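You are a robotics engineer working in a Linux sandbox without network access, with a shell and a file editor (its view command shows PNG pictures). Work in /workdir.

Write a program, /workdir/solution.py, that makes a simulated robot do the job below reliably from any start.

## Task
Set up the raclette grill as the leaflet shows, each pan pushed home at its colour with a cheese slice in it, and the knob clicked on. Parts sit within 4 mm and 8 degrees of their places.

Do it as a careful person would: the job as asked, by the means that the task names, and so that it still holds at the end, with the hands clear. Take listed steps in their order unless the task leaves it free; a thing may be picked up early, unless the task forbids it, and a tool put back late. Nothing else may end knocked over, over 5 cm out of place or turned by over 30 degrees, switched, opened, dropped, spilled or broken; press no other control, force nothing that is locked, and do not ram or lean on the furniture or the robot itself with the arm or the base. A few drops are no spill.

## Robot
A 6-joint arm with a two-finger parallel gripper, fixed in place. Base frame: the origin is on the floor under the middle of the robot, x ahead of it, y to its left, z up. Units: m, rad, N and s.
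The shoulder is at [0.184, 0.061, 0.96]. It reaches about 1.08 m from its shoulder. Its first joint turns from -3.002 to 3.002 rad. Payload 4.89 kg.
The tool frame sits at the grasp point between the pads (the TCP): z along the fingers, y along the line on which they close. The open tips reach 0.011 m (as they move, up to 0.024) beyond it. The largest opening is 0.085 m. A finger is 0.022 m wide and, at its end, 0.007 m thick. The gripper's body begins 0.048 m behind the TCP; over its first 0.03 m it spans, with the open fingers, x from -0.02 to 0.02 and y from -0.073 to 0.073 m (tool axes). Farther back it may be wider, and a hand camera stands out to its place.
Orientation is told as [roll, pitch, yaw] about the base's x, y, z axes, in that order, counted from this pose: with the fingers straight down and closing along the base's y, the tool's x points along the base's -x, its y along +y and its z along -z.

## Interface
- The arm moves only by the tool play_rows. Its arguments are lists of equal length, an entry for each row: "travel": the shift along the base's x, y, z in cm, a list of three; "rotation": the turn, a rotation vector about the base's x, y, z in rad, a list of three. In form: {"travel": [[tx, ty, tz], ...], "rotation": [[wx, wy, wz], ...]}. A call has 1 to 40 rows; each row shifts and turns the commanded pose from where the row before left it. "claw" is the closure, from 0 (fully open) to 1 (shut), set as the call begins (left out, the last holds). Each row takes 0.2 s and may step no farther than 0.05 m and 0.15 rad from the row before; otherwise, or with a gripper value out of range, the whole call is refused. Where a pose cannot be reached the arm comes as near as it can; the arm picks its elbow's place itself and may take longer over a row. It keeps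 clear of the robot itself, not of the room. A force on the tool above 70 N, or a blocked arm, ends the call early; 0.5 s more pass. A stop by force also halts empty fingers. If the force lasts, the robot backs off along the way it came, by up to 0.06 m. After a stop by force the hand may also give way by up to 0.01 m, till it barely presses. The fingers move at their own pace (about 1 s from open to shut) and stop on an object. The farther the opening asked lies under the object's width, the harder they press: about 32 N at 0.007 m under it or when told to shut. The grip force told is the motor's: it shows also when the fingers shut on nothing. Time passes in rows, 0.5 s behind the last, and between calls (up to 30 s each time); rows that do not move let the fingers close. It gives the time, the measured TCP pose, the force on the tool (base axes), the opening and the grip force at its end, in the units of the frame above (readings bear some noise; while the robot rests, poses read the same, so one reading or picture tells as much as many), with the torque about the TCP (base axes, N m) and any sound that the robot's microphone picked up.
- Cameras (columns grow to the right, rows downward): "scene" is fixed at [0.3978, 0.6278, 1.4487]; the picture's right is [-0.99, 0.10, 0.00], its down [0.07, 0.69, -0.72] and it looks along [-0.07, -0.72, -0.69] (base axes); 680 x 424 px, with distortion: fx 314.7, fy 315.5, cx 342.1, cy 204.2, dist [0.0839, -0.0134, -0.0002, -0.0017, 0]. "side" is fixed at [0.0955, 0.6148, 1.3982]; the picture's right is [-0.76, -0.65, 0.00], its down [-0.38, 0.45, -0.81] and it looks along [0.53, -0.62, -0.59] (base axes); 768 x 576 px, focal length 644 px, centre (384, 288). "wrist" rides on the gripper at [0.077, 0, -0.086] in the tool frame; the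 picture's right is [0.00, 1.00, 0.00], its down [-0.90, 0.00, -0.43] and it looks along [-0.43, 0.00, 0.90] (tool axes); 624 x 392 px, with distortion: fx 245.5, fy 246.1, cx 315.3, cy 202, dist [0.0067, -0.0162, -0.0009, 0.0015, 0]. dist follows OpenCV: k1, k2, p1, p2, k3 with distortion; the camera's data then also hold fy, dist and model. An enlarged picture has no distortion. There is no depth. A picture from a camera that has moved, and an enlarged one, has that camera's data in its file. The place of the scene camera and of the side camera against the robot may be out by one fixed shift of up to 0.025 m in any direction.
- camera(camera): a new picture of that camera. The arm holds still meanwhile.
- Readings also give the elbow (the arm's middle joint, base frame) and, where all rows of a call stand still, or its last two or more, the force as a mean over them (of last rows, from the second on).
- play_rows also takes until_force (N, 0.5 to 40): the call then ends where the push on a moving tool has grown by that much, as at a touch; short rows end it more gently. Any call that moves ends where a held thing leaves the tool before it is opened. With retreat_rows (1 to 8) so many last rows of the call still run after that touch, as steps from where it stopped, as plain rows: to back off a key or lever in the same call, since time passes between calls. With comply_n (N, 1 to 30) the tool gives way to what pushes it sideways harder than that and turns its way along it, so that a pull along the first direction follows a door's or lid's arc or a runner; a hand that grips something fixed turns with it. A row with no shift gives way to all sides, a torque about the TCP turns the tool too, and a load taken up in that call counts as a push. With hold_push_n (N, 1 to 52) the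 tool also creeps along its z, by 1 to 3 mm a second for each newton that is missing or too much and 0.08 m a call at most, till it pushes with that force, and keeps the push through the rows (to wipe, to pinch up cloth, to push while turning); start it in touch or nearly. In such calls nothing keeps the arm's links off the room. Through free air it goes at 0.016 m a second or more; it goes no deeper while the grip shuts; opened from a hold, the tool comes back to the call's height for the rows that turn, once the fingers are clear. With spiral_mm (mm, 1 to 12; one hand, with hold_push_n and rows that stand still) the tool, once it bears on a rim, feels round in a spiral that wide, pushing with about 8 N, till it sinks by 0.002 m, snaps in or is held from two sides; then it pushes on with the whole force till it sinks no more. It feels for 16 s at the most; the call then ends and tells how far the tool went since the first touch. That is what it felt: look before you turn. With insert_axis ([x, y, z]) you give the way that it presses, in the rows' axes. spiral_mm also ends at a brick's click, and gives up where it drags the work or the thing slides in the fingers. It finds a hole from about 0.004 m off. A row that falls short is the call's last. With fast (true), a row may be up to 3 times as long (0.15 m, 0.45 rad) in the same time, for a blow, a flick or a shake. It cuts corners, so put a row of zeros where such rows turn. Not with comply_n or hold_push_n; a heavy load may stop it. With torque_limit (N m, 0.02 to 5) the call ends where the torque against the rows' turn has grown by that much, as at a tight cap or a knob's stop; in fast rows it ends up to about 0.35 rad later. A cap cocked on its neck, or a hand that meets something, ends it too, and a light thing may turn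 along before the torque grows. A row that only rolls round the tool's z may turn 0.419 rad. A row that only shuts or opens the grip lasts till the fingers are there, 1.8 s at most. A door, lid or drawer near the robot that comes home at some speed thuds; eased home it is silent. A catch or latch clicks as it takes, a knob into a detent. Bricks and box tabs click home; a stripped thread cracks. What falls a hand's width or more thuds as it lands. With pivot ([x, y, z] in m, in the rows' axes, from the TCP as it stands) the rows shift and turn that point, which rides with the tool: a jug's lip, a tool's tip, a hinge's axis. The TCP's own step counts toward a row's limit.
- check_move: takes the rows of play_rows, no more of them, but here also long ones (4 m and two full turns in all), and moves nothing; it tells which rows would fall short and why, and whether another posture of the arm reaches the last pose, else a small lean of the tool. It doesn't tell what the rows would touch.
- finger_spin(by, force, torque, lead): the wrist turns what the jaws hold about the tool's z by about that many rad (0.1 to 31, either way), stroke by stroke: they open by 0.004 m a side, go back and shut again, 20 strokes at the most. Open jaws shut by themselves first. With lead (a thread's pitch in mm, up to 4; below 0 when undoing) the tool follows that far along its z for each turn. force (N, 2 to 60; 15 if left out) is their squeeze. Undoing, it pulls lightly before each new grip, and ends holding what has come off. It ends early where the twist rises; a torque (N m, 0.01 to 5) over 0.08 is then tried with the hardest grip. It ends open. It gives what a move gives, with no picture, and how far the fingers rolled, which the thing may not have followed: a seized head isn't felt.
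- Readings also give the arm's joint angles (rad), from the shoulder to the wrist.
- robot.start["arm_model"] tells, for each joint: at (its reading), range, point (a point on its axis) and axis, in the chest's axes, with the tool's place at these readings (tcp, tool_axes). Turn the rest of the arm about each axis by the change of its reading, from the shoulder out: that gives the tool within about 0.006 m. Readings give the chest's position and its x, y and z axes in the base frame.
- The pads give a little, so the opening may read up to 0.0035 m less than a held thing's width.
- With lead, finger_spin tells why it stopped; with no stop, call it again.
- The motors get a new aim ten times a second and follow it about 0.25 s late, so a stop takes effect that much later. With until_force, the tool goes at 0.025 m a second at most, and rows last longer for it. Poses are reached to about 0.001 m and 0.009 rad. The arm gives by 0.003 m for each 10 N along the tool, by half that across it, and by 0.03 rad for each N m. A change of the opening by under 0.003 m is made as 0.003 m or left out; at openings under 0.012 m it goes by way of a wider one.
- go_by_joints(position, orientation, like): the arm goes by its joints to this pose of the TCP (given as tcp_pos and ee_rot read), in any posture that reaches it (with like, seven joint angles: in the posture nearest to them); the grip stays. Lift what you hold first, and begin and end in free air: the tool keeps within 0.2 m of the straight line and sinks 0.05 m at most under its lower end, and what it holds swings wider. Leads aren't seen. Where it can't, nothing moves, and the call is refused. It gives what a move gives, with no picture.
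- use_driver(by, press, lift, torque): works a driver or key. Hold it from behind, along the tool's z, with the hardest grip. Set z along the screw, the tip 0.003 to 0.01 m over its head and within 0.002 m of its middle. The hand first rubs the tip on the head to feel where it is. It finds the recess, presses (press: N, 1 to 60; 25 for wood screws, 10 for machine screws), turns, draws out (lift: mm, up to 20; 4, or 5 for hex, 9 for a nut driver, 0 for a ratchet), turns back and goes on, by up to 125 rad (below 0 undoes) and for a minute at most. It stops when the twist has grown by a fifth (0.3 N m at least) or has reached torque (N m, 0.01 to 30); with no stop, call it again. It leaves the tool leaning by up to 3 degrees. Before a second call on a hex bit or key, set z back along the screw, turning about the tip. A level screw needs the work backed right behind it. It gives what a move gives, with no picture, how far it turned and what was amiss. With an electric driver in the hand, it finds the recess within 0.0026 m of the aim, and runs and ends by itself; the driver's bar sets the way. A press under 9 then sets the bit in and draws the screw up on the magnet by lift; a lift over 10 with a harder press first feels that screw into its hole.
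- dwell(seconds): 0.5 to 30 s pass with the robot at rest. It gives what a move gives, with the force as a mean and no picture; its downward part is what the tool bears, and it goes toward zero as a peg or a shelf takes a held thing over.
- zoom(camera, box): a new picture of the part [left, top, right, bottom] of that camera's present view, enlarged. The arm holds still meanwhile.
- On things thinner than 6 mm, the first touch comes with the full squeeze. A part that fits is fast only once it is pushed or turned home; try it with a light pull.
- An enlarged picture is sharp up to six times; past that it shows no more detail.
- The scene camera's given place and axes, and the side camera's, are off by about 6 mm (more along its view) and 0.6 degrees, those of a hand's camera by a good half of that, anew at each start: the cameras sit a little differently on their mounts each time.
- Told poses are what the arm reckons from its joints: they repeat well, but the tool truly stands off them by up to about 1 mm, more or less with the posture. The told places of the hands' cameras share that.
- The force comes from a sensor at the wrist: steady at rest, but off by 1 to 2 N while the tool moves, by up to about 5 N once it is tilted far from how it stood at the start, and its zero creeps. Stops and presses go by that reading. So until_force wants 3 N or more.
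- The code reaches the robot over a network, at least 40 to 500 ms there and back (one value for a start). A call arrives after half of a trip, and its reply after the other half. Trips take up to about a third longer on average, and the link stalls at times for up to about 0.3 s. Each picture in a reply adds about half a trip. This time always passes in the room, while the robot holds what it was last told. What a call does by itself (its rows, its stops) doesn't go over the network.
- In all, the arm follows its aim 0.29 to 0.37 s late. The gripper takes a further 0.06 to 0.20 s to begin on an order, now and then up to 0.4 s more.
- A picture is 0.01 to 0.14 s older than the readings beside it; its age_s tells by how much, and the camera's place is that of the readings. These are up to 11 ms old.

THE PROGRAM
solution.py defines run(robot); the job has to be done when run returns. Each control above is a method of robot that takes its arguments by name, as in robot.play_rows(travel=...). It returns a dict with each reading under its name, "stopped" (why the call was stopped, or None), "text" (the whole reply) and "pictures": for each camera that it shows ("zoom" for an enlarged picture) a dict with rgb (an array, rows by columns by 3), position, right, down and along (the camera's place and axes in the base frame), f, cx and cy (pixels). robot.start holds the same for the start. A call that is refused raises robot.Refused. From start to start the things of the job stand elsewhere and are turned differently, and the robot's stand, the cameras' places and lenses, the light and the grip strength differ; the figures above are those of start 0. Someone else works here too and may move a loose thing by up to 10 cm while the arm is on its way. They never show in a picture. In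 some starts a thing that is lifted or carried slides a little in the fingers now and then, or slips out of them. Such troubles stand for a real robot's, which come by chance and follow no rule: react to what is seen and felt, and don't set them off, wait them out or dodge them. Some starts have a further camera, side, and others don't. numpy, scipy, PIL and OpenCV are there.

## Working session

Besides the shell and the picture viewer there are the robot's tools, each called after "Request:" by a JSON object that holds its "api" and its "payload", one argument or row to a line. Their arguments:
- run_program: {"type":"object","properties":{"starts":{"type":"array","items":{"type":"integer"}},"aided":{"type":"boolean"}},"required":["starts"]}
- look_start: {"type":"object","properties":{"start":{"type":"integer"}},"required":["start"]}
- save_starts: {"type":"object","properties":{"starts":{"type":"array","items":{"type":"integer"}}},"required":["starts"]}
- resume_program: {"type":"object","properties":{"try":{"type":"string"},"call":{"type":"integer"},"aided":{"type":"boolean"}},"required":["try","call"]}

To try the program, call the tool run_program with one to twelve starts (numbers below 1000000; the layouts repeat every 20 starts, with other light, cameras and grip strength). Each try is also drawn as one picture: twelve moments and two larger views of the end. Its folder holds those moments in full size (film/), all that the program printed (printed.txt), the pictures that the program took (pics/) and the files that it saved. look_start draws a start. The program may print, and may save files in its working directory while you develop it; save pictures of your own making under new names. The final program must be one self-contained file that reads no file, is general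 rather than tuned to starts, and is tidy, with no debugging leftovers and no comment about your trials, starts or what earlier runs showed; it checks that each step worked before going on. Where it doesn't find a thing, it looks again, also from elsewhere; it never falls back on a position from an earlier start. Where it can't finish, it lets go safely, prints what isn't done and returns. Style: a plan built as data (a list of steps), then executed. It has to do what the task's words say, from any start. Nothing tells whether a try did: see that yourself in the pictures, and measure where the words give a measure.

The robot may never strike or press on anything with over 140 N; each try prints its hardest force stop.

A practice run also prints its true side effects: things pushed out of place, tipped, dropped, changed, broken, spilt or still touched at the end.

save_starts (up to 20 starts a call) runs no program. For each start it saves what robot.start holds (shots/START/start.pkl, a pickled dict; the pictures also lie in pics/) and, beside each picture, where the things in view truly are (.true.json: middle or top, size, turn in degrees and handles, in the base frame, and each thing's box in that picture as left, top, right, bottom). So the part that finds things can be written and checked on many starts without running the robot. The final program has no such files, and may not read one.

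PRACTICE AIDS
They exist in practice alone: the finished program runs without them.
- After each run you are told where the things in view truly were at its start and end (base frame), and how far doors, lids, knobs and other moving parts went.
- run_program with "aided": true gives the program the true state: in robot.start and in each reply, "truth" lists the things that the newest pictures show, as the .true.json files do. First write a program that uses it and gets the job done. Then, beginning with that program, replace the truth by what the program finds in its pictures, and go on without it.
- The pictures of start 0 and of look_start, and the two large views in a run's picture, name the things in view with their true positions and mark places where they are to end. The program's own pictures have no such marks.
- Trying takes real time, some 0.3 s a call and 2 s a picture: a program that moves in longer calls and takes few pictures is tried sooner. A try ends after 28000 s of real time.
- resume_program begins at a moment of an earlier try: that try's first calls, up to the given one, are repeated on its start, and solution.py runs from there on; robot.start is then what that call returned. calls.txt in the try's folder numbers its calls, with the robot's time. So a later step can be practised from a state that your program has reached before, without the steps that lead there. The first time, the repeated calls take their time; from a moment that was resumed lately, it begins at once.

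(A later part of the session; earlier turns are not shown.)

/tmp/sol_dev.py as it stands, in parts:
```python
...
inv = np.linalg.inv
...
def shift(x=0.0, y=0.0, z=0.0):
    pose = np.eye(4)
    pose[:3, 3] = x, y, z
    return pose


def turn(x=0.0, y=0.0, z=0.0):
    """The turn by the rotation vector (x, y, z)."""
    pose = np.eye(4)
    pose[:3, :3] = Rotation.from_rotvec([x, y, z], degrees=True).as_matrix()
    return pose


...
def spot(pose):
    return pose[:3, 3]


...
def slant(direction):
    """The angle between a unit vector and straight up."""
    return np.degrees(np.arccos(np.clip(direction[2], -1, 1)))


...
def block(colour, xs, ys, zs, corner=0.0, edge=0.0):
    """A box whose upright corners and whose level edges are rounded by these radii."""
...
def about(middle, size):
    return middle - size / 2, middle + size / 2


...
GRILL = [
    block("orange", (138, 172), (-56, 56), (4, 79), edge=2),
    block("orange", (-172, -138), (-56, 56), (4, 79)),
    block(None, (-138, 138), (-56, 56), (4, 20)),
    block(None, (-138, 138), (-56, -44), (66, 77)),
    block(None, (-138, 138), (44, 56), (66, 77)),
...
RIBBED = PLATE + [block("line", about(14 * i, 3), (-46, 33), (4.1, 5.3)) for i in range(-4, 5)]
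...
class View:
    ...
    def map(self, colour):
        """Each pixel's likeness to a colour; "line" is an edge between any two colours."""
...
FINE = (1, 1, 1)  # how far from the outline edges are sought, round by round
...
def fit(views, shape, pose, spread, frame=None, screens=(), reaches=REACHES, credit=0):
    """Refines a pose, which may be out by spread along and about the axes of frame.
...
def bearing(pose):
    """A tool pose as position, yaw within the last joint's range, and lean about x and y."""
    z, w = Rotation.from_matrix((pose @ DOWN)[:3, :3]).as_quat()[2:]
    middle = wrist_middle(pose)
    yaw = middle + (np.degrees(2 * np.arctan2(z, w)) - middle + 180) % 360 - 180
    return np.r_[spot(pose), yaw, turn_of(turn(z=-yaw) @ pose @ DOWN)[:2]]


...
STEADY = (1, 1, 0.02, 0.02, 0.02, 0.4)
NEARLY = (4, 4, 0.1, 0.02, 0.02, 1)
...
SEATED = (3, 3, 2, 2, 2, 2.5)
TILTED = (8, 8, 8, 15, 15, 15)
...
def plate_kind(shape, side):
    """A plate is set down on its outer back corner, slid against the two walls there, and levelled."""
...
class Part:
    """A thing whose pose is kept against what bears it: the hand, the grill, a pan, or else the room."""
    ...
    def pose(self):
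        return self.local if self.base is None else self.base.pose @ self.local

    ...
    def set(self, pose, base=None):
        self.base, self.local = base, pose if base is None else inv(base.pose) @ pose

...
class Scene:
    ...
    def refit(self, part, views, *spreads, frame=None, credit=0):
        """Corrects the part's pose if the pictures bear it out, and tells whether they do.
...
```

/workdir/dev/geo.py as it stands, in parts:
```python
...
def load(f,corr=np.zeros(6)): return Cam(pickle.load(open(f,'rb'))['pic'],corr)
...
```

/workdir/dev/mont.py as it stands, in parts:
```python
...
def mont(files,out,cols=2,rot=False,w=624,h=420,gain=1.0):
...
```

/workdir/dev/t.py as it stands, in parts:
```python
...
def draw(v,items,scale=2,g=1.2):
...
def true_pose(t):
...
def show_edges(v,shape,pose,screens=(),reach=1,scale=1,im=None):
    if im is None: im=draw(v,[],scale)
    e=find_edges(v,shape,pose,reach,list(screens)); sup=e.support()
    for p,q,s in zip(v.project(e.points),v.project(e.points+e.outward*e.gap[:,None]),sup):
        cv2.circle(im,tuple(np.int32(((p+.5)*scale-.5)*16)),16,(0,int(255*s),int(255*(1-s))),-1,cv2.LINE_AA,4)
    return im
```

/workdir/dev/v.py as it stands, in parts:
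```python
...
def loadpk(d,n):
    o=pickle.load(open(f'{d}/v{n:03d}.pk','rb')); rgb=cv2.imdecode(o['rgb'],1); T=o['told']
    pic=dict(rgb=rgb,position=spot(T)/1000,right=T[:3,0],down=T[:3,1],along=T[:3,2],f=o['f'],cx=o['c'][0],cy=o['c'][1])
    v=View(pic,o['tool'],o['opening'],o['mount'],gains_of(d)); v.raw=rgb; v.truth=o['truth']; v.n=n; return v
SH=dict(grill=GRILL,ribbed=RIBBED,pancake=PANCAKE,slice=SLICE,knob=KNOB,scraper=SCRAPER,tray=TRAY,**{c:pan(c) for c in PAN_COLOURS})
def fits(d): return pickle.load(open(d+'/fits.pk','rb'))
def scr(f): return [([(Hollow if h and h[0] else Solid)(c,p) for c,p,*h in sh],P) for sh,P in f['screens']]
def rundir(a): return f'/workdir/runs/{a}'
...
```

```bash
cd /workdir; ls runs/020_start12/film; cat start0/pics/000_scene.json | head -c 1500; echo; python -c "
import json;d=json.load(open('shots/0/pics/'+[f for f in __import__('os').listdir('shots/0/pics') if 'true' in f and 'scene' in f][0])); print(json.dumps(d)[:1500])"
```

```text
00_0s.png
01_38s.png
02_77s.png
03_168s.png
04_239s.png
05_334s.png
06_476s.png
07_661s.png
08_857s.png
09_1059s.png
10_1239s.png
11_1433s.png
{"position": [0.3978, 0.6278, 1.4487], "right": [-0.995, 0.1002, 0.0], "down": [0.0691, 0.6857, -0.7246], "along": [-0.0726, -0.721, -0.6891], "f": 314.7, "cx": 342.1, "cy": 204.2, "fy": 315.5, "dist": [0.0839, -0.0134, -0.0002, -0.0017, 0], "model": "radial", "age_s": 0.102}
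{"time_s": 0.0, "things": [{"name": "raclette grill", "centre": [0.597, -0.009, 0.784], "size": [0.344, 0.112, 0.088], "yaw": -89.0, "tilt": 0, "foot_top_z": [0.74, 0.828], "box": [215, 171, 274, 285]}, {"name": "red raclette pan", "centre": [0.479, 0.275, 0.755], "size": [0.063, 0.134, 0.018], "yaw": 0.0, "tilt": 0, "foot_top_z": [0.746, 0.764], "box": [275, 289, 307, 353]}, {"name": "yellow raclette pan", "centre": [0.558, 0.275, 0.755], "size": [0.063, 0.134, 0.018], "yaw": 0.0, "tilt": 0, "foot_top_z": [0.746, 0.764], "box": [235, 293, 271, 357]}, {"name": "green raclette pan", "centre": [0.637, 0.275, 0.755], "size": [0.063, 0.134, 0.018], "yaw": 0.0, "tilt": 0, "foot_top_z": [0.746, 0.764], "box": [194, 296, 233, 363]}, {"name": "blue raclette pan", "centre": [0.716, 0.275, 0.755], "size": [0.063, 0.134, 0.018], "yaw": 0.0, "tilt": 0, "foot_top_z": [0.746, 0.764], "box": [151, 300, 195, 367]}, {"name": "raclette slice", "centre": [0.493, 0.397, 0.771], "size": [0.05, 0.05, 0.008], "yaw": -90.0, "tilt": 90, "foot_top_z": [0.746, 0.796], "box": [277, 359, 286, 398]}, {"name": "raclette slice", "centre": [0.703, 0.397, 0.771], "size": [0.05, 0.05, 0.008], "yaw": -90.0, "tilt": 90, "foot_top_z": [0.746, 0.796], "box": [150, 374, 174, 415]}, {"name": "raclette slice", "centre": [0.563, 0.397, 0.771], "size": [0.05, 0.05, 0.008], "yaw": -90.0, "tilt": 90, "foot_top_z": [0.746, 0.796], "box": [237, 364, 250, 403]}, {"name": "raclette slice", "centre": [0.633, 0.397, 0.771], "s
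```

View /workdir/runs/020_start12/film.png

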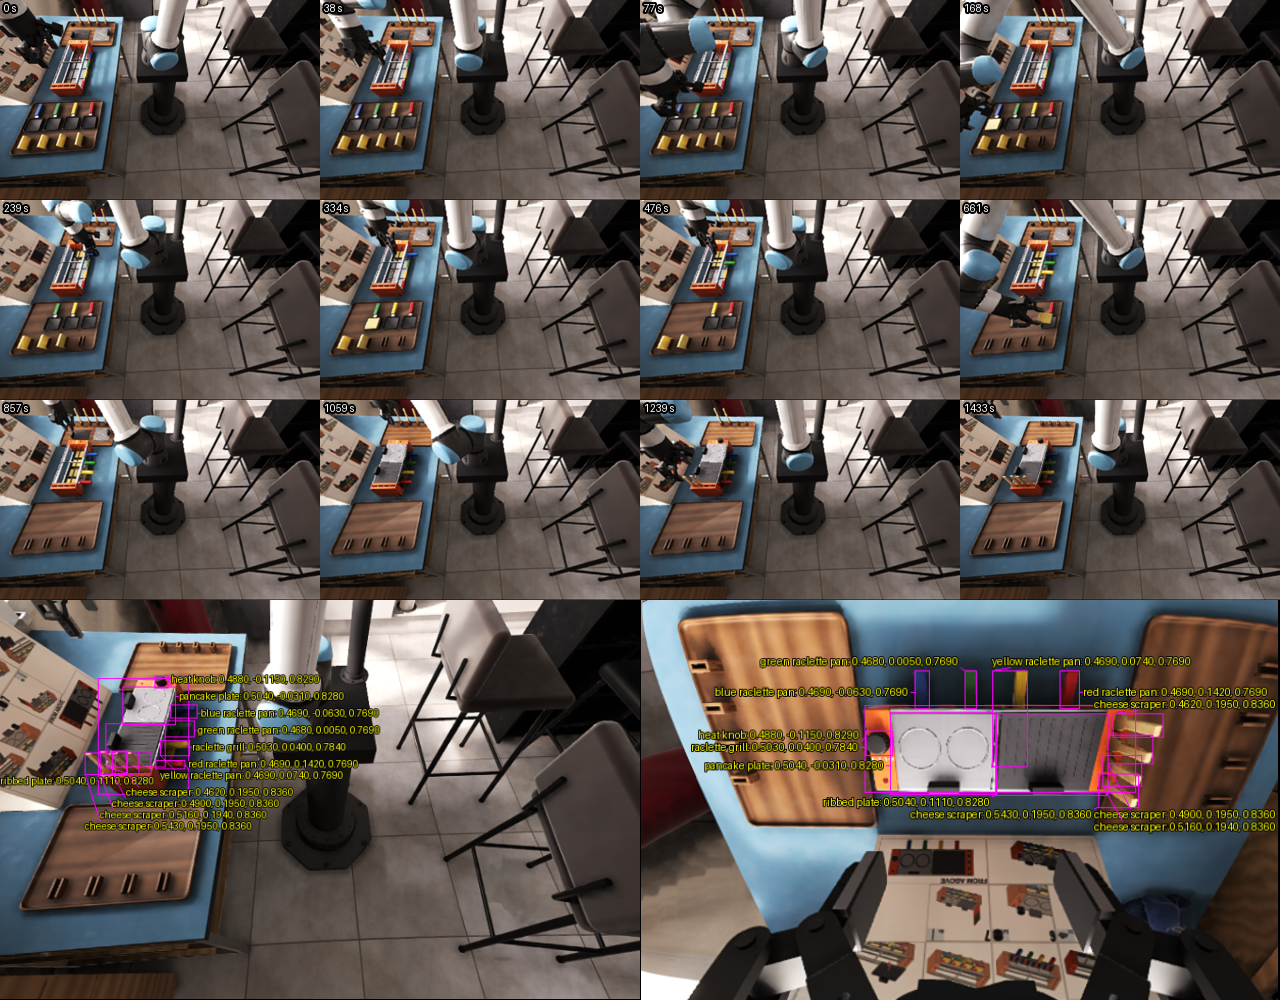

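```bash
cd /workdir; grep -h "study ribbed" runs/020*/printed.txt | cut -c1-150 | head -30; grep -h "study pancake" runs/020*/printed.txt | cut -c1-150 | head -14
```

```text
    fit study ribbed v[72, 73] sup 0.48->0.54#9 d [1.9 2.2 1.4] [-0.7 -1.6 -0.5] err [1.3 0.8 1.2] yaw -0.3 tilt 1.8/0
    fit study ribbed v[76, 77] sup 0.49->0.55#6 d [1.9 2.2 1.6] [-0.8 -1.4 -0.5] err [1.4 0.9 1.5] yaw -0.3 tilt 1.6/0
    fit study ribbed v[74, 75] sup 0.47->0.54#4 d [4.3 2.4 0. ] [-0. -0. -0.] err [ 3.1 -0.2  0.1] yaw 0.5 tilt 0.0/0
    fit study ribbed v[78, 79] sup 0.48->0.54#4 d [4.4 2.3 0. ] [-0. -0. -0.] err [ 3.4 -0.2  0.1] yaw 0.4 tilt 0.0/0
    fit study ribbed v[82, 83] sup 0.46->0.60#9 d [2.  1.9 1.4] [-0.8 -1.6 -0.4] err [ 0.4 -0.5  1.5] yaw -0.2 tilt 1.8/0
    fit study ribbed v[78, 79] sup 0.55->0.61#8 d [-0.   2.2  0.5] [-1.9 -1.  -0.2] err [-0.2 -0.2 -0. ] yaw -0.2 tilt 2.1/0
    fit study ribbed v[74, 75] sup 0.52->0.58#6 d [1.6 1.  2. ] [-1.1 -1.  -0.2] err [ 0.1 -0.4  1.9] yaw -0.3 tilt 1.5/0
    fit study ribbed v[79, 80] sup 0.48->0.55#6 d [3.  0.3 1.6] [-0.5 -0.3 -0.3] err [2.  0.2 1.4] yaw -0.4 tilt 0.6/0
    fit study ribbed v[83, 84] sup 0.51 d [ 0.6  0.3 -0. ] [ 0.  -0.   0.1] err [-0.3 -1.  -0.2] yaw -0.1 tilt 0.0/0
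    fit study ribbed v[83, 84] sup 0.51->0.61#6 d [2.1 1.6 1.3] [-1.  -1.6 -0.4] err [0.6 0.4 1. ] yaw 0.1 tilt 1.9/0
    fit study ribbed v[87, 88] sup 0.50->0.62#6 d [2.1 1.7 1.5] [-1.  -1.4 -0.4] err [0.8 0.4 1.1] yaw 0.1 tilt 1.7/0
    fit study ribbed v[62, 63] sup 0.49->0.56#6 d [2.6 1.5 0.6] [-0.9 -1.9 -0.3] err [ 2.2 -1.   0.5] yaw -0.3 tilt 2.1/0
    fit study ribbed v[66, 67] sup 0.54 d [ 0.7  0.1 -0. ] [-0. -0.  0.] err [ 0.7 -2.6 -0.1] yaw -0.1 tilt 0.0/0
    fit study ribbed v[68, 69] sup 0.52->0.60#7 d [ 4.3  0.8 -0.7] [ 0.2 -0.7  0.1] err [ 4.7 -2.3 -0.9] yaw 0.0 tilt 0.7/0
    fit study ribbed v[72, 73] sup 0.51->0.57#6 d [2.  2.  1.4] [-1.  -1.6 -0.5] err [ 3.  -0.8  1.1] yaw -0.8 tilt 1.9/0
    fit study ribbed v[104, 105] sup 0.46->0.58#6 d [1.5 1.6 0.8] [-0.7 -2.2  0. ] err [ 0.8 -0.9  0.8] yaw 0.1 tilt 2.3/0
    fit study ribbed v[62, 63] sup 0.49->0.57#9 d [2.2 1.1 1.6] [-0.7 -1.1 -0.4] err [ 0.9 -0.4  1.8] yaw -0.5 tilt 1.3/0
    fit study ribbed v[66, 67] sup 0.50 d [ 0.9  0.  -0. ] [-0.  -0.   0.1] err [-0.2 -1.8  0.1] yaw 0.0 tilt 0.0/0
    fit study ribbed v[89, 90] sup 0.47->0.54#9 d [1.7 2.3 1.6] [-0.8 -1.6 -0.5] err [ 2.  -0.   2.1] yaw -0.5 tilt 1.8/0
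    fit study ribbed v[92, 93] sup 0.51 d [-1.1  0.2  0. ] [-0.   0.  -0.1] err [ 1.7 -0.7  2.1] yaw -0.0 tilt 1.8/0
    fit study ribbed v[95, 96] sup 0.49->0.54#6 d [-1.3  0.7  0.1] [-0.  0. -1.] err [ 1.4 -0.2  2.1] yaw -0.6 tilt 1.8/0
    fit study ribbed v[99, 100] sup 0.48->0.54#13 d [-1.3  0.7  0.6] [-0.6  0.1 -1. ] err [ 1.9 -0.1  2.7] yaw -0.9 tilt 2.0/0
    fit study ribbed v[102, 103] sup 0.44->0.57#18 d [2.3 0.5 2.1] [ 0.3 -1.7 -0.3] err [-0.2 -0.4  1.8] yaw -0.6 tilt 3.4/3
    fit study ribbed v[106, 107] sup 0.51 d [ 0.8  0.1 -0. ] [-0.  -0.   0.2] err [ 1.1 -1.2  0.5] yaw -0.0 tilt 0.0/0
    fit study pancake v[80, 81] sup 0.63 d [ 0.7 -0.2  0. ] [-0. -0. -0.] err [ 0.6  0.6 -0.1] yaw 0.2 tilt 0.0/0
    fit study pancake v[86, 87] sup 0.64 d [ 0.7 -0.   0. ] [-0. -0. -0.] err [-0.5 -0.3  0.1] yaw 0.3 tilt 0.0/0
    fit study pancake v[82, 83] sup 0.53->0.63#6 d [ 1.9 -2.4  0.7] [ 0.6 -2.3  0.4] err [ 1.6 -0.9  0.2] yaw 0.4 tilt 2.3/0
    fit study pancake v[86, 87] sup 0.53->0.63#6 d [ 1.7 -2.4  0.7] [ 0.4 -2.4  0.3] err [ 1.3 -0.7  0.2] yaw 0.3 tilt 2.5/0
    FAIL study pancake v[77, 78] sup 0.12(max 0.18) d [0. 0. 0.] [-0. -0. -0.] err [-17.6  -8.8 101.1] yaw 3.1 tilt 0.1/0
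    FAIL study pancake v[79, 80] sup 0.14(max 0.20) d [0. 0. 0.] [-0. -0. -0.] err [-17.6  -8.8 101.1] yaw 3.1 tilt 0.1/0
    fit study pancake v[83, 84] sup 0.70 d [-0.4  0.2  0.4] [-0.  -0.  -0.1] err [ 0.4 -0.7  0.1] yaw 0.0 tilt 0.0/0
    fit study pancake v[87, 88] sup 0.68 d [ 0.7 -0.2  0. ] [-0. -0. -0.] err [-0.1 -0.7 -0.1] yaw -0.1 tilt 0.0/0
    fit study pancake v[87, 88] sup 0.59 d [ 0.6 -0.2  0. ] [-0.  -0.  -0.1] err [-0.6  0.7 -0.2] yaw -0.2 tilt 0.0/0
    fit study pancake v[91, 92] sup 0.62 d [ 0.7 -0.1  0. ] [-0.  -0.  -0.2] err [-0.1  0.7 -0.4] yaw 0.3 tilt 0.0/0
    fit study pancake v[70, 71] sup 0.67 d [ 0.6 -0.4  0. ] [-0. -0. -0.] err [-0.7 -0.9 -0.1] yaw -0.1 tilt 0.0/0
    fit study pancake v[76, 77] sup 0.63 d [ 0.7 -0.   0. ] [-0.  -0.  -0.1] err [ 0.8 -1.1 -0.2] yaw -0.2 tilt 0.0/0
    fit study pancake v[108, 109] sup 0.67 d [ 0.8 -0.4  0. ] [-0. -0. -0.] err [-1.2 -0.8  0.1] yaw 0.1 tilt 0.0/0
    fit study pancake v[70, 71] sup 0.66 d [ 0.6 -0.4  0. ] [-0.  -0.  -0.1] err [-0.8 -0.1  0.2] yaw -0.1 tilt 0.0/0
```

```bash
cd /workdir/dev; export OMP_NUM_THREADS=1; cat > /tmp/a.py <<'E'
from v import *
ims=[]
for r,ns in (('020_start10',(74,75)),('020_start12',(78,79))):
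    d=rundir(r)
    for n in ns:
        f=[f for f in fits(d) if n in f['v'] and f['name']=='ribbed'][0]; v=loadpk(d,n)
        T=[true_pose(t) for t in v.truth if 'ribbed' in t['name']][0][2]
        im=draw(v,[],1.5,1.5); show_edges(v,RIBBED,T,[v.hand,*scr(f)],1,1.5,im); ims.append(im)
mont(ims,'/workdir/v/a.png',2,w=936,h=588)
E
PYTHONPATH=$PYTHONPATH:/workdir/dev python /tmp/a.py
```

```text
(no output)
```

View /workdir/v/a.png

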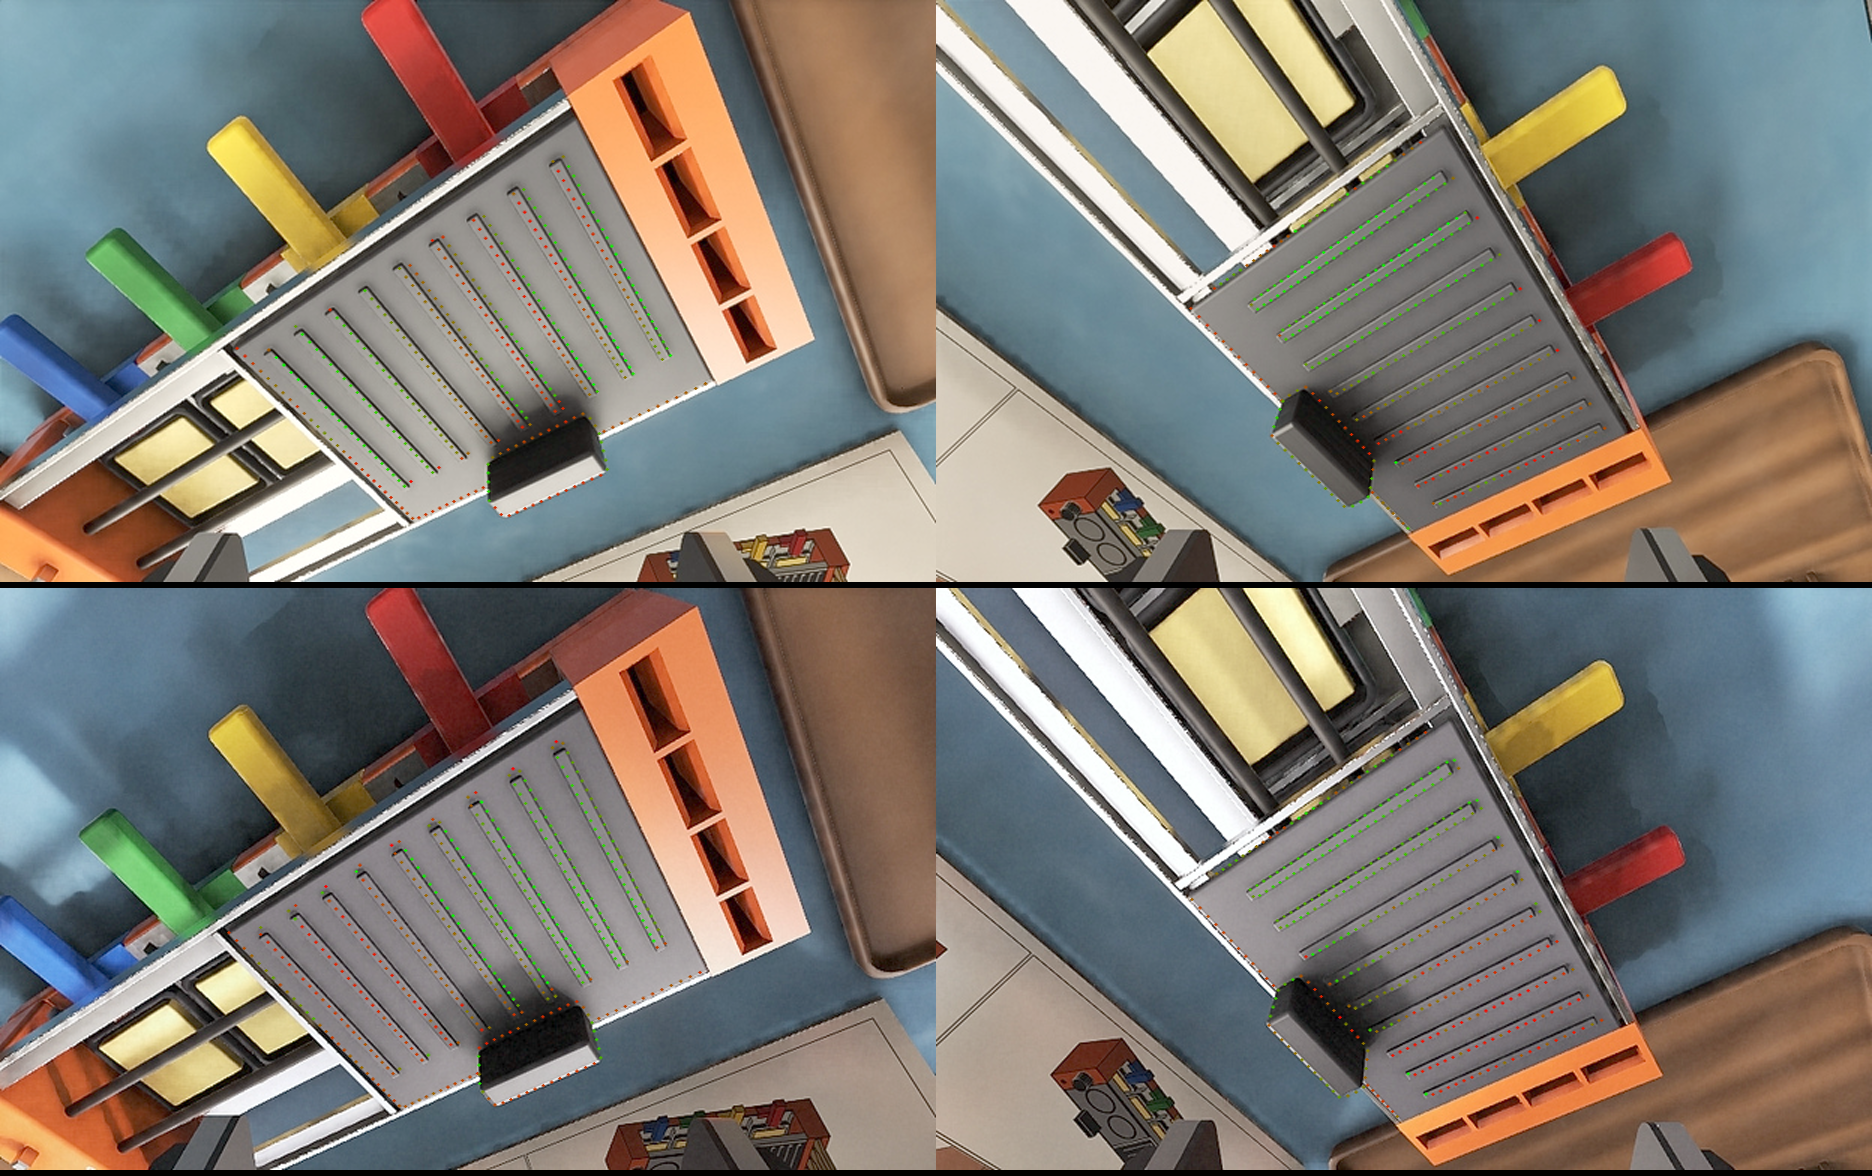

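```bash
cd /workdir/dev; export OMP_NUM_THREADS=1; cat > /tmp/a.py <<'E'
from v import *
from multiprocessing import Pool
class A: pass
def lined(sh): 
    s=copy.copy(sh[0]); s.colour='line'; return [s]+sh[1:]
G2=GRILL[:3]+[block(None,(-138,138),(-56,-44),(66,74)),block(None,(-138,138),(44,56),(66,74)),block(None,(-138,138),(-56,-54),(74,77)),block(None,(-138,138),(54,56),(74,77))]+GRILL[5:]
def one(a):
    d,f=a; V=[loadpk(d,n) for n in f['v']]; T=[true_pose(t) for t in V[0].truth if f['name'] in t['name']][0][2]
    S0=scr(f); S1=[(G2,p) if len(sh)==len(GRILL) else (sh,p) for sh,p in S0]; o=[]
    for sh,S_ in ((SH[f['name']],S1),(lined(SH[f['name']]),S1)):
        sc=Scene(A()); sc.screens=lambda p: S_; k=plate_kind(sh,1); p=Part('s',k); p.set(f['prior'])
        ok=sc.refit(p,V,NEARLY,SEATED,TILTED); s=fit(V,sh,p.pose,np.array(STEADY),None,S_,())[1]; e=inv(T)@p.pose
        neg=max(fit(V,sh,p.pose@q,np.array(NEARLY),None,S_,FINE)[1] for q in (shift(4,0,0)@turn(y=-1.3)@shift(z=1.5),shift(0,4,1.5)@turn(x=1.7),shift(0,-4,1.5)@turn(x=-1.7),shift(0,0,3)))
        o.append(f"{s:.2f} neg {neg:.2f} e {spot(e).round(1)} t {slant(e[:3,2]):.1f}".ljust(48))
    return f"{d[-7:]} {f['name'][:3]} "+' | '.join(o)
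if __name__=='__main__':
    J=[]
    for d in sorted(glob.glob('/workdir/runs/020*')):
        for nm in ('ribbed','pancake'):
            J+=[(d,f) for f in fits(d) if f['who']=='study' and f['name']==nm and f['ok'] and 810<f['prior'][2,3]<818][:1]
    with Pool(2) as P:
        for l in P.imap(one,J): print(l)
E
time PYTHONPATH=$PYTHONPATH:/workdir/dev python /tmp/a.py
```

```text
_start1 rib 0.55 neg 0.53 e [-0.4  1.7  1.5] t 1.7           | 0.55 neg 0.60 e [-1.   0.5 -0.1] t 0.0          
_start1 pan 0.63 neg 0.53 e [-0.6  0.6 -0.1] t 0.0           | 0.67 neg 0.63 e [-0.7  0.6 -0.1] t 0.0          
start10 rib 0.54 neg 0.57 e [0.1 3.1 0.1] t 0.0              | 0.61 neg 0.57 e [ 1.3  0.8 -2.3] t 3.1          
start10 pan 0.64 neg 0.55 e [ 0.3 -0.5  0.1] t 0.0           | 0.69 neg 0.59 e [ 0.3 -0.5  0.1] t 0.0          
start12 rib 0.55 neg 0.52 e [ 1.9  0.9 -0.5] t 0.0           | 0.64 neg 0.59 e [ 0.8  0.7 -0.2] t 1.7          
start12 pan 0.63 neg 0.53 e [0.7 2.1 0.2] t 2.4              | 0.73 neg 0.64 e [ 0.6  0.9 -0.5] t 0.0          
start13 rib 0.56 neg 0.58 e [0.1 0.4 1.5] t 2.0              | 0.60 neg 0.59 e [ 0.5 -1.   1.6] t 1.1          
start13 pan 0.68 neg 0.58 e [ 0.7 -0.1 -0.1] t 0.0           | 0.72 neg 0.66 e [ 0.7 -0.1 -0.1] t 0.0          
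start14 rib 0.55 neg 0.47 e [-0.   1.3  2.1] t 1.2           | 0.56 neg 0.55 e [ 0.  -0.4 -0.7] t 3.6          
start14 pan 0.58 neg 0.54 e [-0.8 -0.6 -0.2] t 0.0           | 0.66 neg 0.54 e [-0.1  0.5 -0.2] t 0.0          
start16 rib 0.61 neg 0.55 e [-0.2  1.1  0.9] t 1.8           | 0.56 neg 0.62 e [-0.2  0.7 -0.4] t 0.0          
start16 pan 0.61 neg 0.57 e [-0.7 -0.1 -0.4] t 0.0           | 0.72 neg 0.62 e [-0.3  0.6 -0. ] t 0.2          
start17 rib 0.55 neg 0.55 e [ 0.2  4.1 -0. ] t 0.0           | 0.56 neg 0.62 e [ 1.   1.3 -0.1] t 0.0          
start17 pan 0.67 neg 0.55 e [ 0.9 -0.7 -0.1] t 0.0           | 0.70 neg 0.63 e [ 0.8 -0.6 -0.1] t 0.0          
start19 rib 0.57 neg 0.53 e [1.1 2.4 1.2] t 1.9              | 0.60 neg 0.60 e [ 1.9  1.8 -0.8] t 0.5          
start19 pan 0.63 neg 0.55 e [ 1.1  0.8 -0.2] t 0.0           | 0.68 neg 0.62 e [ 1.1  0.8 -0.3] t 0.0          
_start2 rib 0.57 neg 0.51 e [ 1.1 -0.3  1.5] t 3.2           | 0.58 neg 0.63 e [1.  0.7 0.1] t 0.0             
_start2 pan 0.67 neg 0.58 e [ 0.7 -1.2  0.1] t 0.0           | 0.70 neg 0.60 e [ 0.7 -1.2  0.1] t 0.0          
_start3 rib 0.55 neg 0.48 e [1.1 1.  2.1] t 1.3              | 0.52 neg 0.59 e [ 1.4 -0.1  0.1] t 0.0          
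_start3 pan 0.66 neg 0.52 e [ 0.1 -0.8  0.2] t 0.0           | 0.70 neg 0.63 e [ 0.  -0.8  0.1] t 0.0          
_start6 rib 0.54 neg 0.51 e [0.2 2.4 2. ] t 1.8              | 0.53 neg 0.54 e [-0.2  1.3  0.5] t 0.0          
_start6 pan 0.64 neg 0.53 e [0.2 0.7 0.5] t 0.0              | 0.65 neg 0.61 e [0.2 0.7 0.5] t 0.0             
real	1m44.184s
user	3m1.936s
sys	0m0.251s
```

```bash
cd /workdir/dev; export OMP_NUM_THREADS=1; cat > /tmp/a.py <<'E'
from v import *
ims=[]
for r in ('020_start10','020_start14'):
    d=rundir(r); f=[f for f in fits(d) if f['who']=='fetch' and f['name']=='ribbed'][0]; v=loadpk(d,f['v'][0])
    im=draw(v,[],2.5,1.5); show_edges(v,RIBBED,f['pose'],[v.hand,*scr(f)],1,2.5,im); ims.append(im[100:980,200:1400])
mont(ims,'/workdir/v/a.png',2,w=1000,h=733)
E
PYTHONPATH=$PYTHONPATH:/workdir/dev python /tmp/a.py
```

```text
(no output)
```

View /workdir/v/a.png

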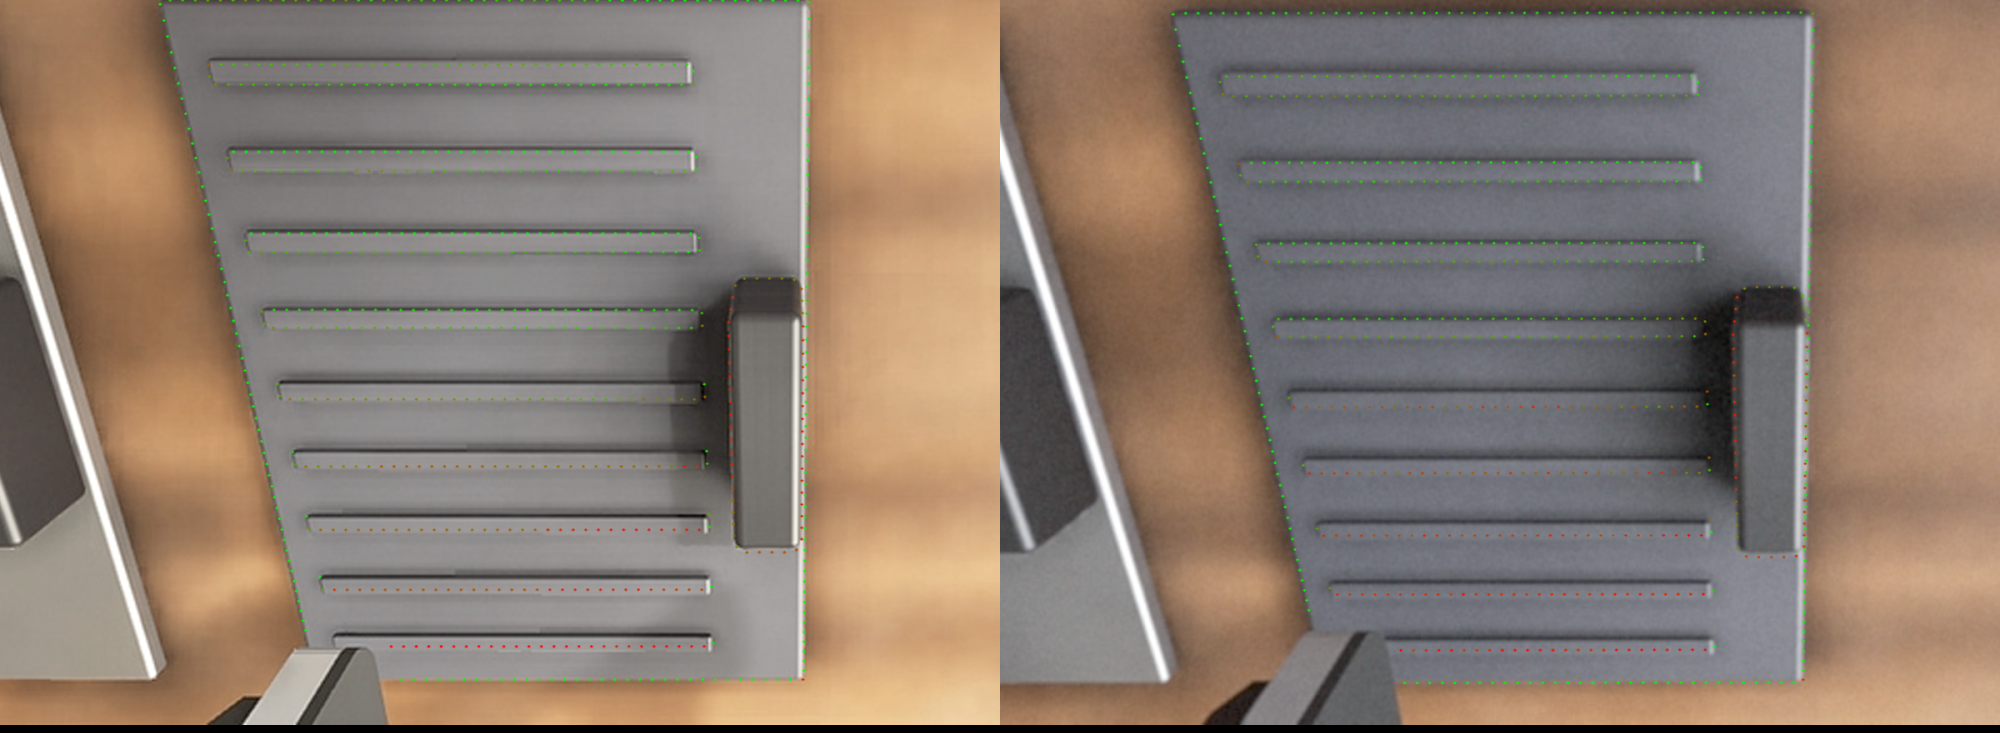

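```bash
cd /workdir/dev; export OMP_NUM_THREADS=1; cat > /tmp/a.py <<'E'
from v import *
from multiprocessing import Pool
def shape(p):
    return [block("grey", about(0,p['L']), about(0,p['W']), (0, p['T'])), block("black", about(0,p['hl']), about(p['hy'], p['hw']), (p['T'], p['ht']), edge=p['he'])]+[block("line", about(p['pitch'] * i, p['w']), (p['y0'], p['y1']), (p['T'], p['top'])) for i in range(-4, 5)]
D=[]
for d in sorted(glob.glob('/workdir/runs/020*'))[:8]:
    F=[f for f in fits(d) if f['name']=='ribbed' and f['ok']]
    for f in [f for f in F if f['who']=='fetch'][:1]+[f for f in F if f['who']=='study' and 810<f['prior'][2,3]<818][:1]:
        V=[loadpk(d,n) for n in f['v']]; D.append((V,f['pose'] if f['who']=='fetch' else f['prior']@shift(-1.5,1,0),[s for s in scr(f) if len(s[0])==len(GRILL)]))
def score(p):
    sh=shape(p); return np.mean([fit(V,sh,P,np.array((2,2,.3,.02,.02,.5)),None,S_,(1,1))[1] for V,P,S_ in D])
if __name__=='__main__':
    p=dict(L=134,W=104,T=4.1,hl=44,hy=45,hw=12,ht=28,he=2,pitch=14,w=3,y0=-46,y1=33,top=5.3); best=score(p); print(best)
    with Pool(2) as P:
        for rnd,step in enumerate((.6,.4,.25)):
            for k in ('pitch','w','top','y0','y1','hl','hy','hw','ht','T'):
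                for _ in range(2):
                    st=step/4 if k=='pitch' else step; C=[dict(p,**{k:p[k]+s*st}) for s in (-1,1)]; s=P.map(score,C)
                    if max(s)<=best: break
                    best=max(s); p=C[int(np.argmax(s))]
            print(round(best,3),{k:round(v,2) for k,v in p.items()},flush=True)
E
time PYTHONPATH=$PYTHONPATH:/workdir/dev timeout 560 python /tmp/a.py
```

```text
0.6000894737604174
0.643 {'L': 134, 'W': 104, 'T': 3.5, 'hl': 45.2, 'hy': 45, 'hw': 12, 'ht': 26.8, 'he': 2, 'pitch': 14.15, 'w': 2.4, 'y0': -45.4, 'y1': 33, 'top': 5.3}
0.645 {'L': 134, 'W': 104, 'T': 3.1, 'hl': 44.8, 'hy': 45.4, 'hw': 12, 'ht': 26.0, 'he': 2, 'pitch': 14.15, 'w': 2.4, 'y0': -45.0, 'y1': 33, 'top': 4.9}
0.646 {'L': 134, 'W': 104, 'T': 3.35, 'hl': 45.05, 'hy': 45.4, 'hw': 12, 'ht': 25.75, 'he': 2, 'pitch': 14.15, 'w': 2.4, 'y0': -45.0, 'y1': 33, 'top': 4.9}
real	0m55.325s
user	1m13.886s
sys	0m0.323s
```

```bash
cd /workdir; grep -v '^$' runs/020_start5/printed.txt | grep -v "stock\|shows\|move 2/12" | cut -c1-165 | sed -n 1,75p
```

```text
[91s] mount [-1.3 -1.2 -0.4] [-0.  -0.1 -0.2] grill [647.3  98.8 739.7] -90.5 trays [(array([649., 412., 740.]), np.float64(0.0)), (array([ 648., -233.,  740.]), np.
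[91s] lay a slice in the blue pan try 1
    choose 0 pick [533. 497. 800.   0.  -0. -30.] put [768. 429. 787.  89.  -0.  35.] 16
    fit fetch slice v[16] sup 0.86 d [-0.1  0.1 -0. ] [ 0.  -0.  -0.1] err [ 0.6  0.4 -0.3] yaw -0.0 tilt 90.0/90
    weight -0.3 op 47.6 g 0.7
      ! 148s out of reach, approached as far as the arm can: row 22 (row 22: joint 3 at its end (1 is at the shoulder); short by 0.007 m and 0.052 rad)
To lay a slice in the blue pan: the arm fell short.
    fit holds slice v[17] sup 0.85 d [-1.  0.  0.] [-0.  -2.7 -0. ] err [ 0.7 -0.2  0.2] yaw -0.5 tilt 29.3/30
    UNDONE [-221.1   84.7   21. ] [  0.5 -90.    0.5]
[165s] lay a slice in the blue pan try 2
    fit study slice v[18, 19] sup 0.73 d [ 0.1  1.1 -0. ] [-0.   0.   0.2] err [ 0.7  0.5 -0.3] yaw 0.2 tilt 90.0/90
    choose 0 pick [533. 498. 800.   0.  -0. -30.] put [768. 429. 787.  89.  -0.  35.] 16
    fit fetch slice v[20] sup 0.88 d [ 0.1  0.2 -0. ] [ 0.  -0.  -0.2] err [ 0.8  0.6 -0.3] yaw -0.1 tilt 90.0/90
    weight 1.2 op 47.6 g 1.5
    fit holds slice v[21] sup 0.82 d [-0.4  0.  -0.3] [-0.   0.5  0. ] err [ 0.8  0.3 -0.4] yaw 0.2 tilt 24.4/25
    fit put blue v[22] sup 0.77 d [ 0.  -0.6  0. ] [-0.  -0.   0.1] err [ 1.4 -0.6 -0.3] yaw -0.5 tilt 0.0/0
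    fit study blue v[23, 24] sup 0.76 d [-0.3  0.8  0. ] [ 0.  -0.   0.2] err [ 1.1  0.1 -0.3] yaw -0.4 tilt 0.0/0
    fit study slice v[23, 24] sup 0.70 d [ 1.4  0.2 -0. ] [-0.  -0.  -0.6] err [ 0.7  0.6 -0.3] yaw 0.0 tilt 0.0/0
    DONE [ 1.4  0.2 -0. ] [-0.  -0.  -0.6]
[235s] push the blue pan home try 1
    FAIL study grill v[25, 26] sup 0.18(max 0.25) d [0. 0. 0.] [0. 0. 0.] err [-89.7  13.8  -0.3] yaw 15.5 tilt 0.0/0
    FAIL study grill v[27, 28] sup 0.15(max 0.19) d [0. 0. 0.] [0. 0. 0.] err [-89.7  13.8  -0.3] yaw 15.5 tilt 0.0/0
    candidates grill v[29, 30] [(0.81, [738.0, 86.0, 740.0], 0), (0.37, [726.0, 88.0, 740.0], 0), (0.34, [710.0, 101.0, 740.0], 0)] truth [([0.737, 0.085, 0.784], -1
    fit study grill v[31, 32] sup 0.83 d [-0.2  0.  -0.2] [-0.  0.  0.] err [ 0.4  0.7 -0.5] yaw -0.4 tilt 0.0/0
    choose 0 pick [767. 326. 774.  90.  -0.  14.] put [627.  10. 788. -16.  -0.  14.] 16
    fit fetch blue v[33] sup 0.82 d [0.2 0.2 0. ] [ 0.  -0.   0.3] err [ 1.3  0.3 -0.3] yaw -0.1 tilt 0.0/0
    weight 0.8 op 16.0 g 36.2
    fit put grill v[34] sup 0.80 d [0. 0. 0.] [-0.  0.  0.] err [ 0.4  0.7 -0.5] yaw -0.4 tilt 0.0/0
    move 5/4N TOUCH short [-6.7  2.4 -0.6] F [-0.6, 0.1, -0.7] op 16.0 g 35.6
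    fit put grill v[35] sup 0.80 d [0. 0. 0.] [-0.  0.  0.] err [ 0.4  0.7 -0.5] yaw -0.4 tilt 0.0/0
    move 5/4N TOUCH short [-6.5  1.  -0.5] F [-0.8, 0.4, -0.9] op 16.0 g 35.8
    fit put grill v[36] sup 0.80 d [0. 0. 0.] [-0.  0.  0.] err [-0.6  0.7 -0.5] yaw -0.4 tilt 0.0/0
    move 5/4N TOUCH short [-5.8  0.9  0.3] F [-1.5, 0.4, -0.4] op 16.0 g 36.0
    fit put grill v[37] sup 0.80 d [0. 0. 0.] [-0.  0.  0.] err [-0.6  0.7 -0.5] yaw -0.4 tilt 0.0/0
    move 5/4N TOUCH short [-5.5  1.4  0.1] F [-0.6, 0.1, -1.4] op 16.0 g 35.4
    fit put grill v[38] sup 0.80 d [0. 0. 0.] [-0.  0.  0.] err [-0.6  0.7 -0.5] yaw -0.4 tilt 0.0/0
    move 5/4N TOUCH short [-6.3  1.6 -0.4] F [-0.4, 0.1, -0.2] op 16.0 g 35.7
    fit put grill v[39] sup 0.80 d [0. 0. 0.] [-0.  0.  0.] err [-1.6  0.7 -0.5] yaw -0.4 tilt 0.0/0
    move 5/4N TOUCH short [-1.9 -0.4 -0.1] F [-1.8, 0.1, -0.8] op 16.0 g 35.6
To push the blue pan home: the blue pan does not go in.
    move 2/4N TOUCH short [-0.   0.   4.8] F [-0.7, 0.1, -1.2] op 16.0 g 35.2
    UNDONE [-389.8  -16.9  -13.8] [  0.    0.  106.3]
[398s] lay a slice in the blue pan try 3
    fit study blue v[40, 41] sup 0.71 d [0.7 2.2 0. ] [ 0.  -0.  -0.1] err [ 0.9  0.5 -0.3] yaw -0.2 tilt 0.0/0
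    fit study slice v[40, 41] sup 0.41->0.83#8 d [-0.8  3.2 -0. ] [ 0.2 -0.4  0.6] err [ 0.7  0.2 -0.3] yaw -0.2 tilt 0.5/0
    DONE [ 0.6  3.4 -0. ] [ 0.2 -0.4  0. ]
[413s] push the blue pan home try 2
    fit study grill v[42, 43] sup 0.24->0.47#7 d [9.7 2.8 0. ] [-0.   0.   1.4] err [-22.9   6.5  -0.4] yaw 0.0 tilt 0.0/0
    choose 0 pick [768. 328. 774.  90.  -0.  14.] put [638.  11. 788. -15.  -0.  14.] 16
    fit fetch blue v[44] sup 0.82 d [-0.3  0.4  0. ] [ 0.  -0.   0.2] err [ 0.6  0.9 -0.3] yaw -0.0 tilt 0.0/0
    weight 0.5 op 16.0 g 36.1
    fit put grill v[45] sup 0.80 d [0. 0. 0.] [-0. -0.  0.] err [-22.9   6.5  -0.4] yaw 0.0 tilt 0.0/0
    move 1/4N free short [ 0.6 -0.   0.2] F [-0.6, 0.2, -1.6] op 16.0 g 36.1
    FAIL study grill v[46, 47] sup 0.43(max 0.43) d [0. 0. 0.] [-0. -0.  0.] err [-22.9   6.5  -0.4] yaw 0.0 tilt 0.0/0
    fit study blue v[46, 47] sup 0.76->0.85#19 d [ 1.6 -0.6  0.1] [-21.7   6.6   0.7] err [ 0.2 -0.7 -0.4] yaw 0.9 tilt 22.7/0
    FAIL study slice v[46, 47] sup 0.31(max 0.43) d [0. 0. 0.] [-0. -0.  0.] err [ 0.4 -1.3 -0.7] yaw 0.9 tilt 23.1/0
    UNDONE [3.6 1.6 0.7] [ -0.7 -22.6   0.7]
[496s] lay a slice in the blue pan try 4
    fit study grill v[48, 49] sup 0.47 d [-0.2 -0.1 -0. ] [-0.   0.   0.1] err [-23.1   6.4  -0.4] yaw 0.1 tilt 0.0/0
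    fit study blue v[50, 51] sup 0.63 d [0.2 0.1 0. ] [-0.  0.  0.] err [ 0.3 -0.8 -0.4] yaw 1.0 tilt 22.7/0
    fit study slice v[50, 51] sup 0.15->0.53#17 d [  2.4  -2.7 -10. ] [-2.7 -0.2 -0.3] err [  2.9  -4.  -10.7] yaw 0.3 tilt 25.6/0
To lay a slice in the blue pan: there is no way to grip the cheese slice.
    UNDONE [ -1.2   6.6 -10. ] [ 0.9 -2.9 -0.6]
[535s] lay a slice in the blue pan try 5
To lay a slice in the blue pan: there is no way to grip the cheese slice.
    UNDONE [ -1.2   6.6 -10. ] [ 0.9 -2.9 -0.6]
[537s] lay a slice in the blue pan try 6
To lay a slice in the blue pan: there is no way to grip the cheese slice.
    UNDONE [ -1.2   6.6 -10. ] [ 0.9 -2.9 -0.6]
[539s] push the blue pan home try 3
    fit study grill v[52, 53] sup 0.48 d [ 0.2 -0.  -0. ] [-0. -0.  0.] err [-22.9   6.4  -0.4] yaw 0.1 tilt 0.0/0
    choose 1 pick [636.  18. 788. -14. -23.   1.] put [633.  12. 789. -15.  -0.  -0.] 16
    fit fetch blue v[54] sup 0.67 d [-0.2 -0.1 -0. ] [ 0.   0.  -0.2] err [ 0.3 -1.  -0.4] yaw 0.8 tilt 22.7/0
To push the blue pan home: the fingers missed the blue pan.
    UNDONE [3.6 1.6 0.7] [ -0.8 -22.6   0.5]
```

```bash
cd /workdir/dev; export OMP_NUM_THREADS=1; python v.py 020_start5 34 39 45 42 43 46; python - <<'E'
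from v import *
d=rundir('020_start5')
for n in (33,34,35,36,37,38,39,40,41,42,45):
    o=pickle.load(open(f'{d}/v{n:03d}.pk','rb')); print(n,bearing(o['tool']).round(),[(t['name'][:5],t['centre'],t['yaw'],t['tilt']) for t in o['truth'] if 'blue' in t['name'] or 'grill' in t['name']])
E
```

```text
33 [768. 326. 845.  90.   0.  14.] [('racle', [0.737, 0.085, 0.784], -106.0, 0), ('blue ', [0.766, 0.375, 0.755], 0.0, 0)]
34 [529.  39. 808. -16.  -0.  15.] [('racle', [0.737, 0.085, 0.784], -106.0, 0), ('blue ', [0.577, 0.025, 0.769], -107.0, 14)]
35 [529.  39. 808. -16.  -0.  14.] [('racle', [0.737, 0.085, 0.784], -106.0, 0), ('blue ', [0.577, 0.025, 0.769], -107.0, 14)]
36 [528.  39. 808. -16.  -0.  14.] [('racle', [0.738, 0.085, 0.784], -106.0, 0), ('blue ', [0.576, 0.026, 0.768], -107.0, 14)]
37 [528.  39. 808. -16.  -0.  15.] [('racle', [0.738, 0.085, 0.784], -106.0, 0), ('blue ', [0.576, 0.025, 0.768], -107.0, 14)]
38 [529.  39. 809. -16.  -0.  15.] [('racle', [0.738, 0.085, 0.784], -106.0, 0), ('blue ', [0.576, 0.025, 0.768], -107.0, 15)]
39 [528.  40. 808. -16.  -0.  14.] [('racle', [0.739, 0.085, 0.784], -106.0, 0), ('blue ', [0.576, 0.026, 0.768], -107.0, 15)]
40 [745. 383. 862. -19.   0. -12.] [('racle', [0.77, 0.082, 0.784], -105.0, 0), ('blue ', [0.767, 0.377, 0.755], 0.0, 0)]
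41 [760. 354. 862.  71.  -0. -12.] [('racle', [0.77, 0.082, 0.784], -105.0, 0), ('blue ', [0.767, 0.377, 0.755], 0.0, 0)]
42 [719. 101. 894. -38.   0. -12.] [('racle', [0.77, 0.082, 0.784], -105.0, 0), ('blue ', [0.767, 0.377, 0.755], 0.0, 0)]
45 [540.  37. 809. -15.  -0.  14.] [('racle', [0.77, 0.082, 0.784], -105.0, 0), ('blue ', [0.587, 0.024, 0.788], -105.0, 1)]
```

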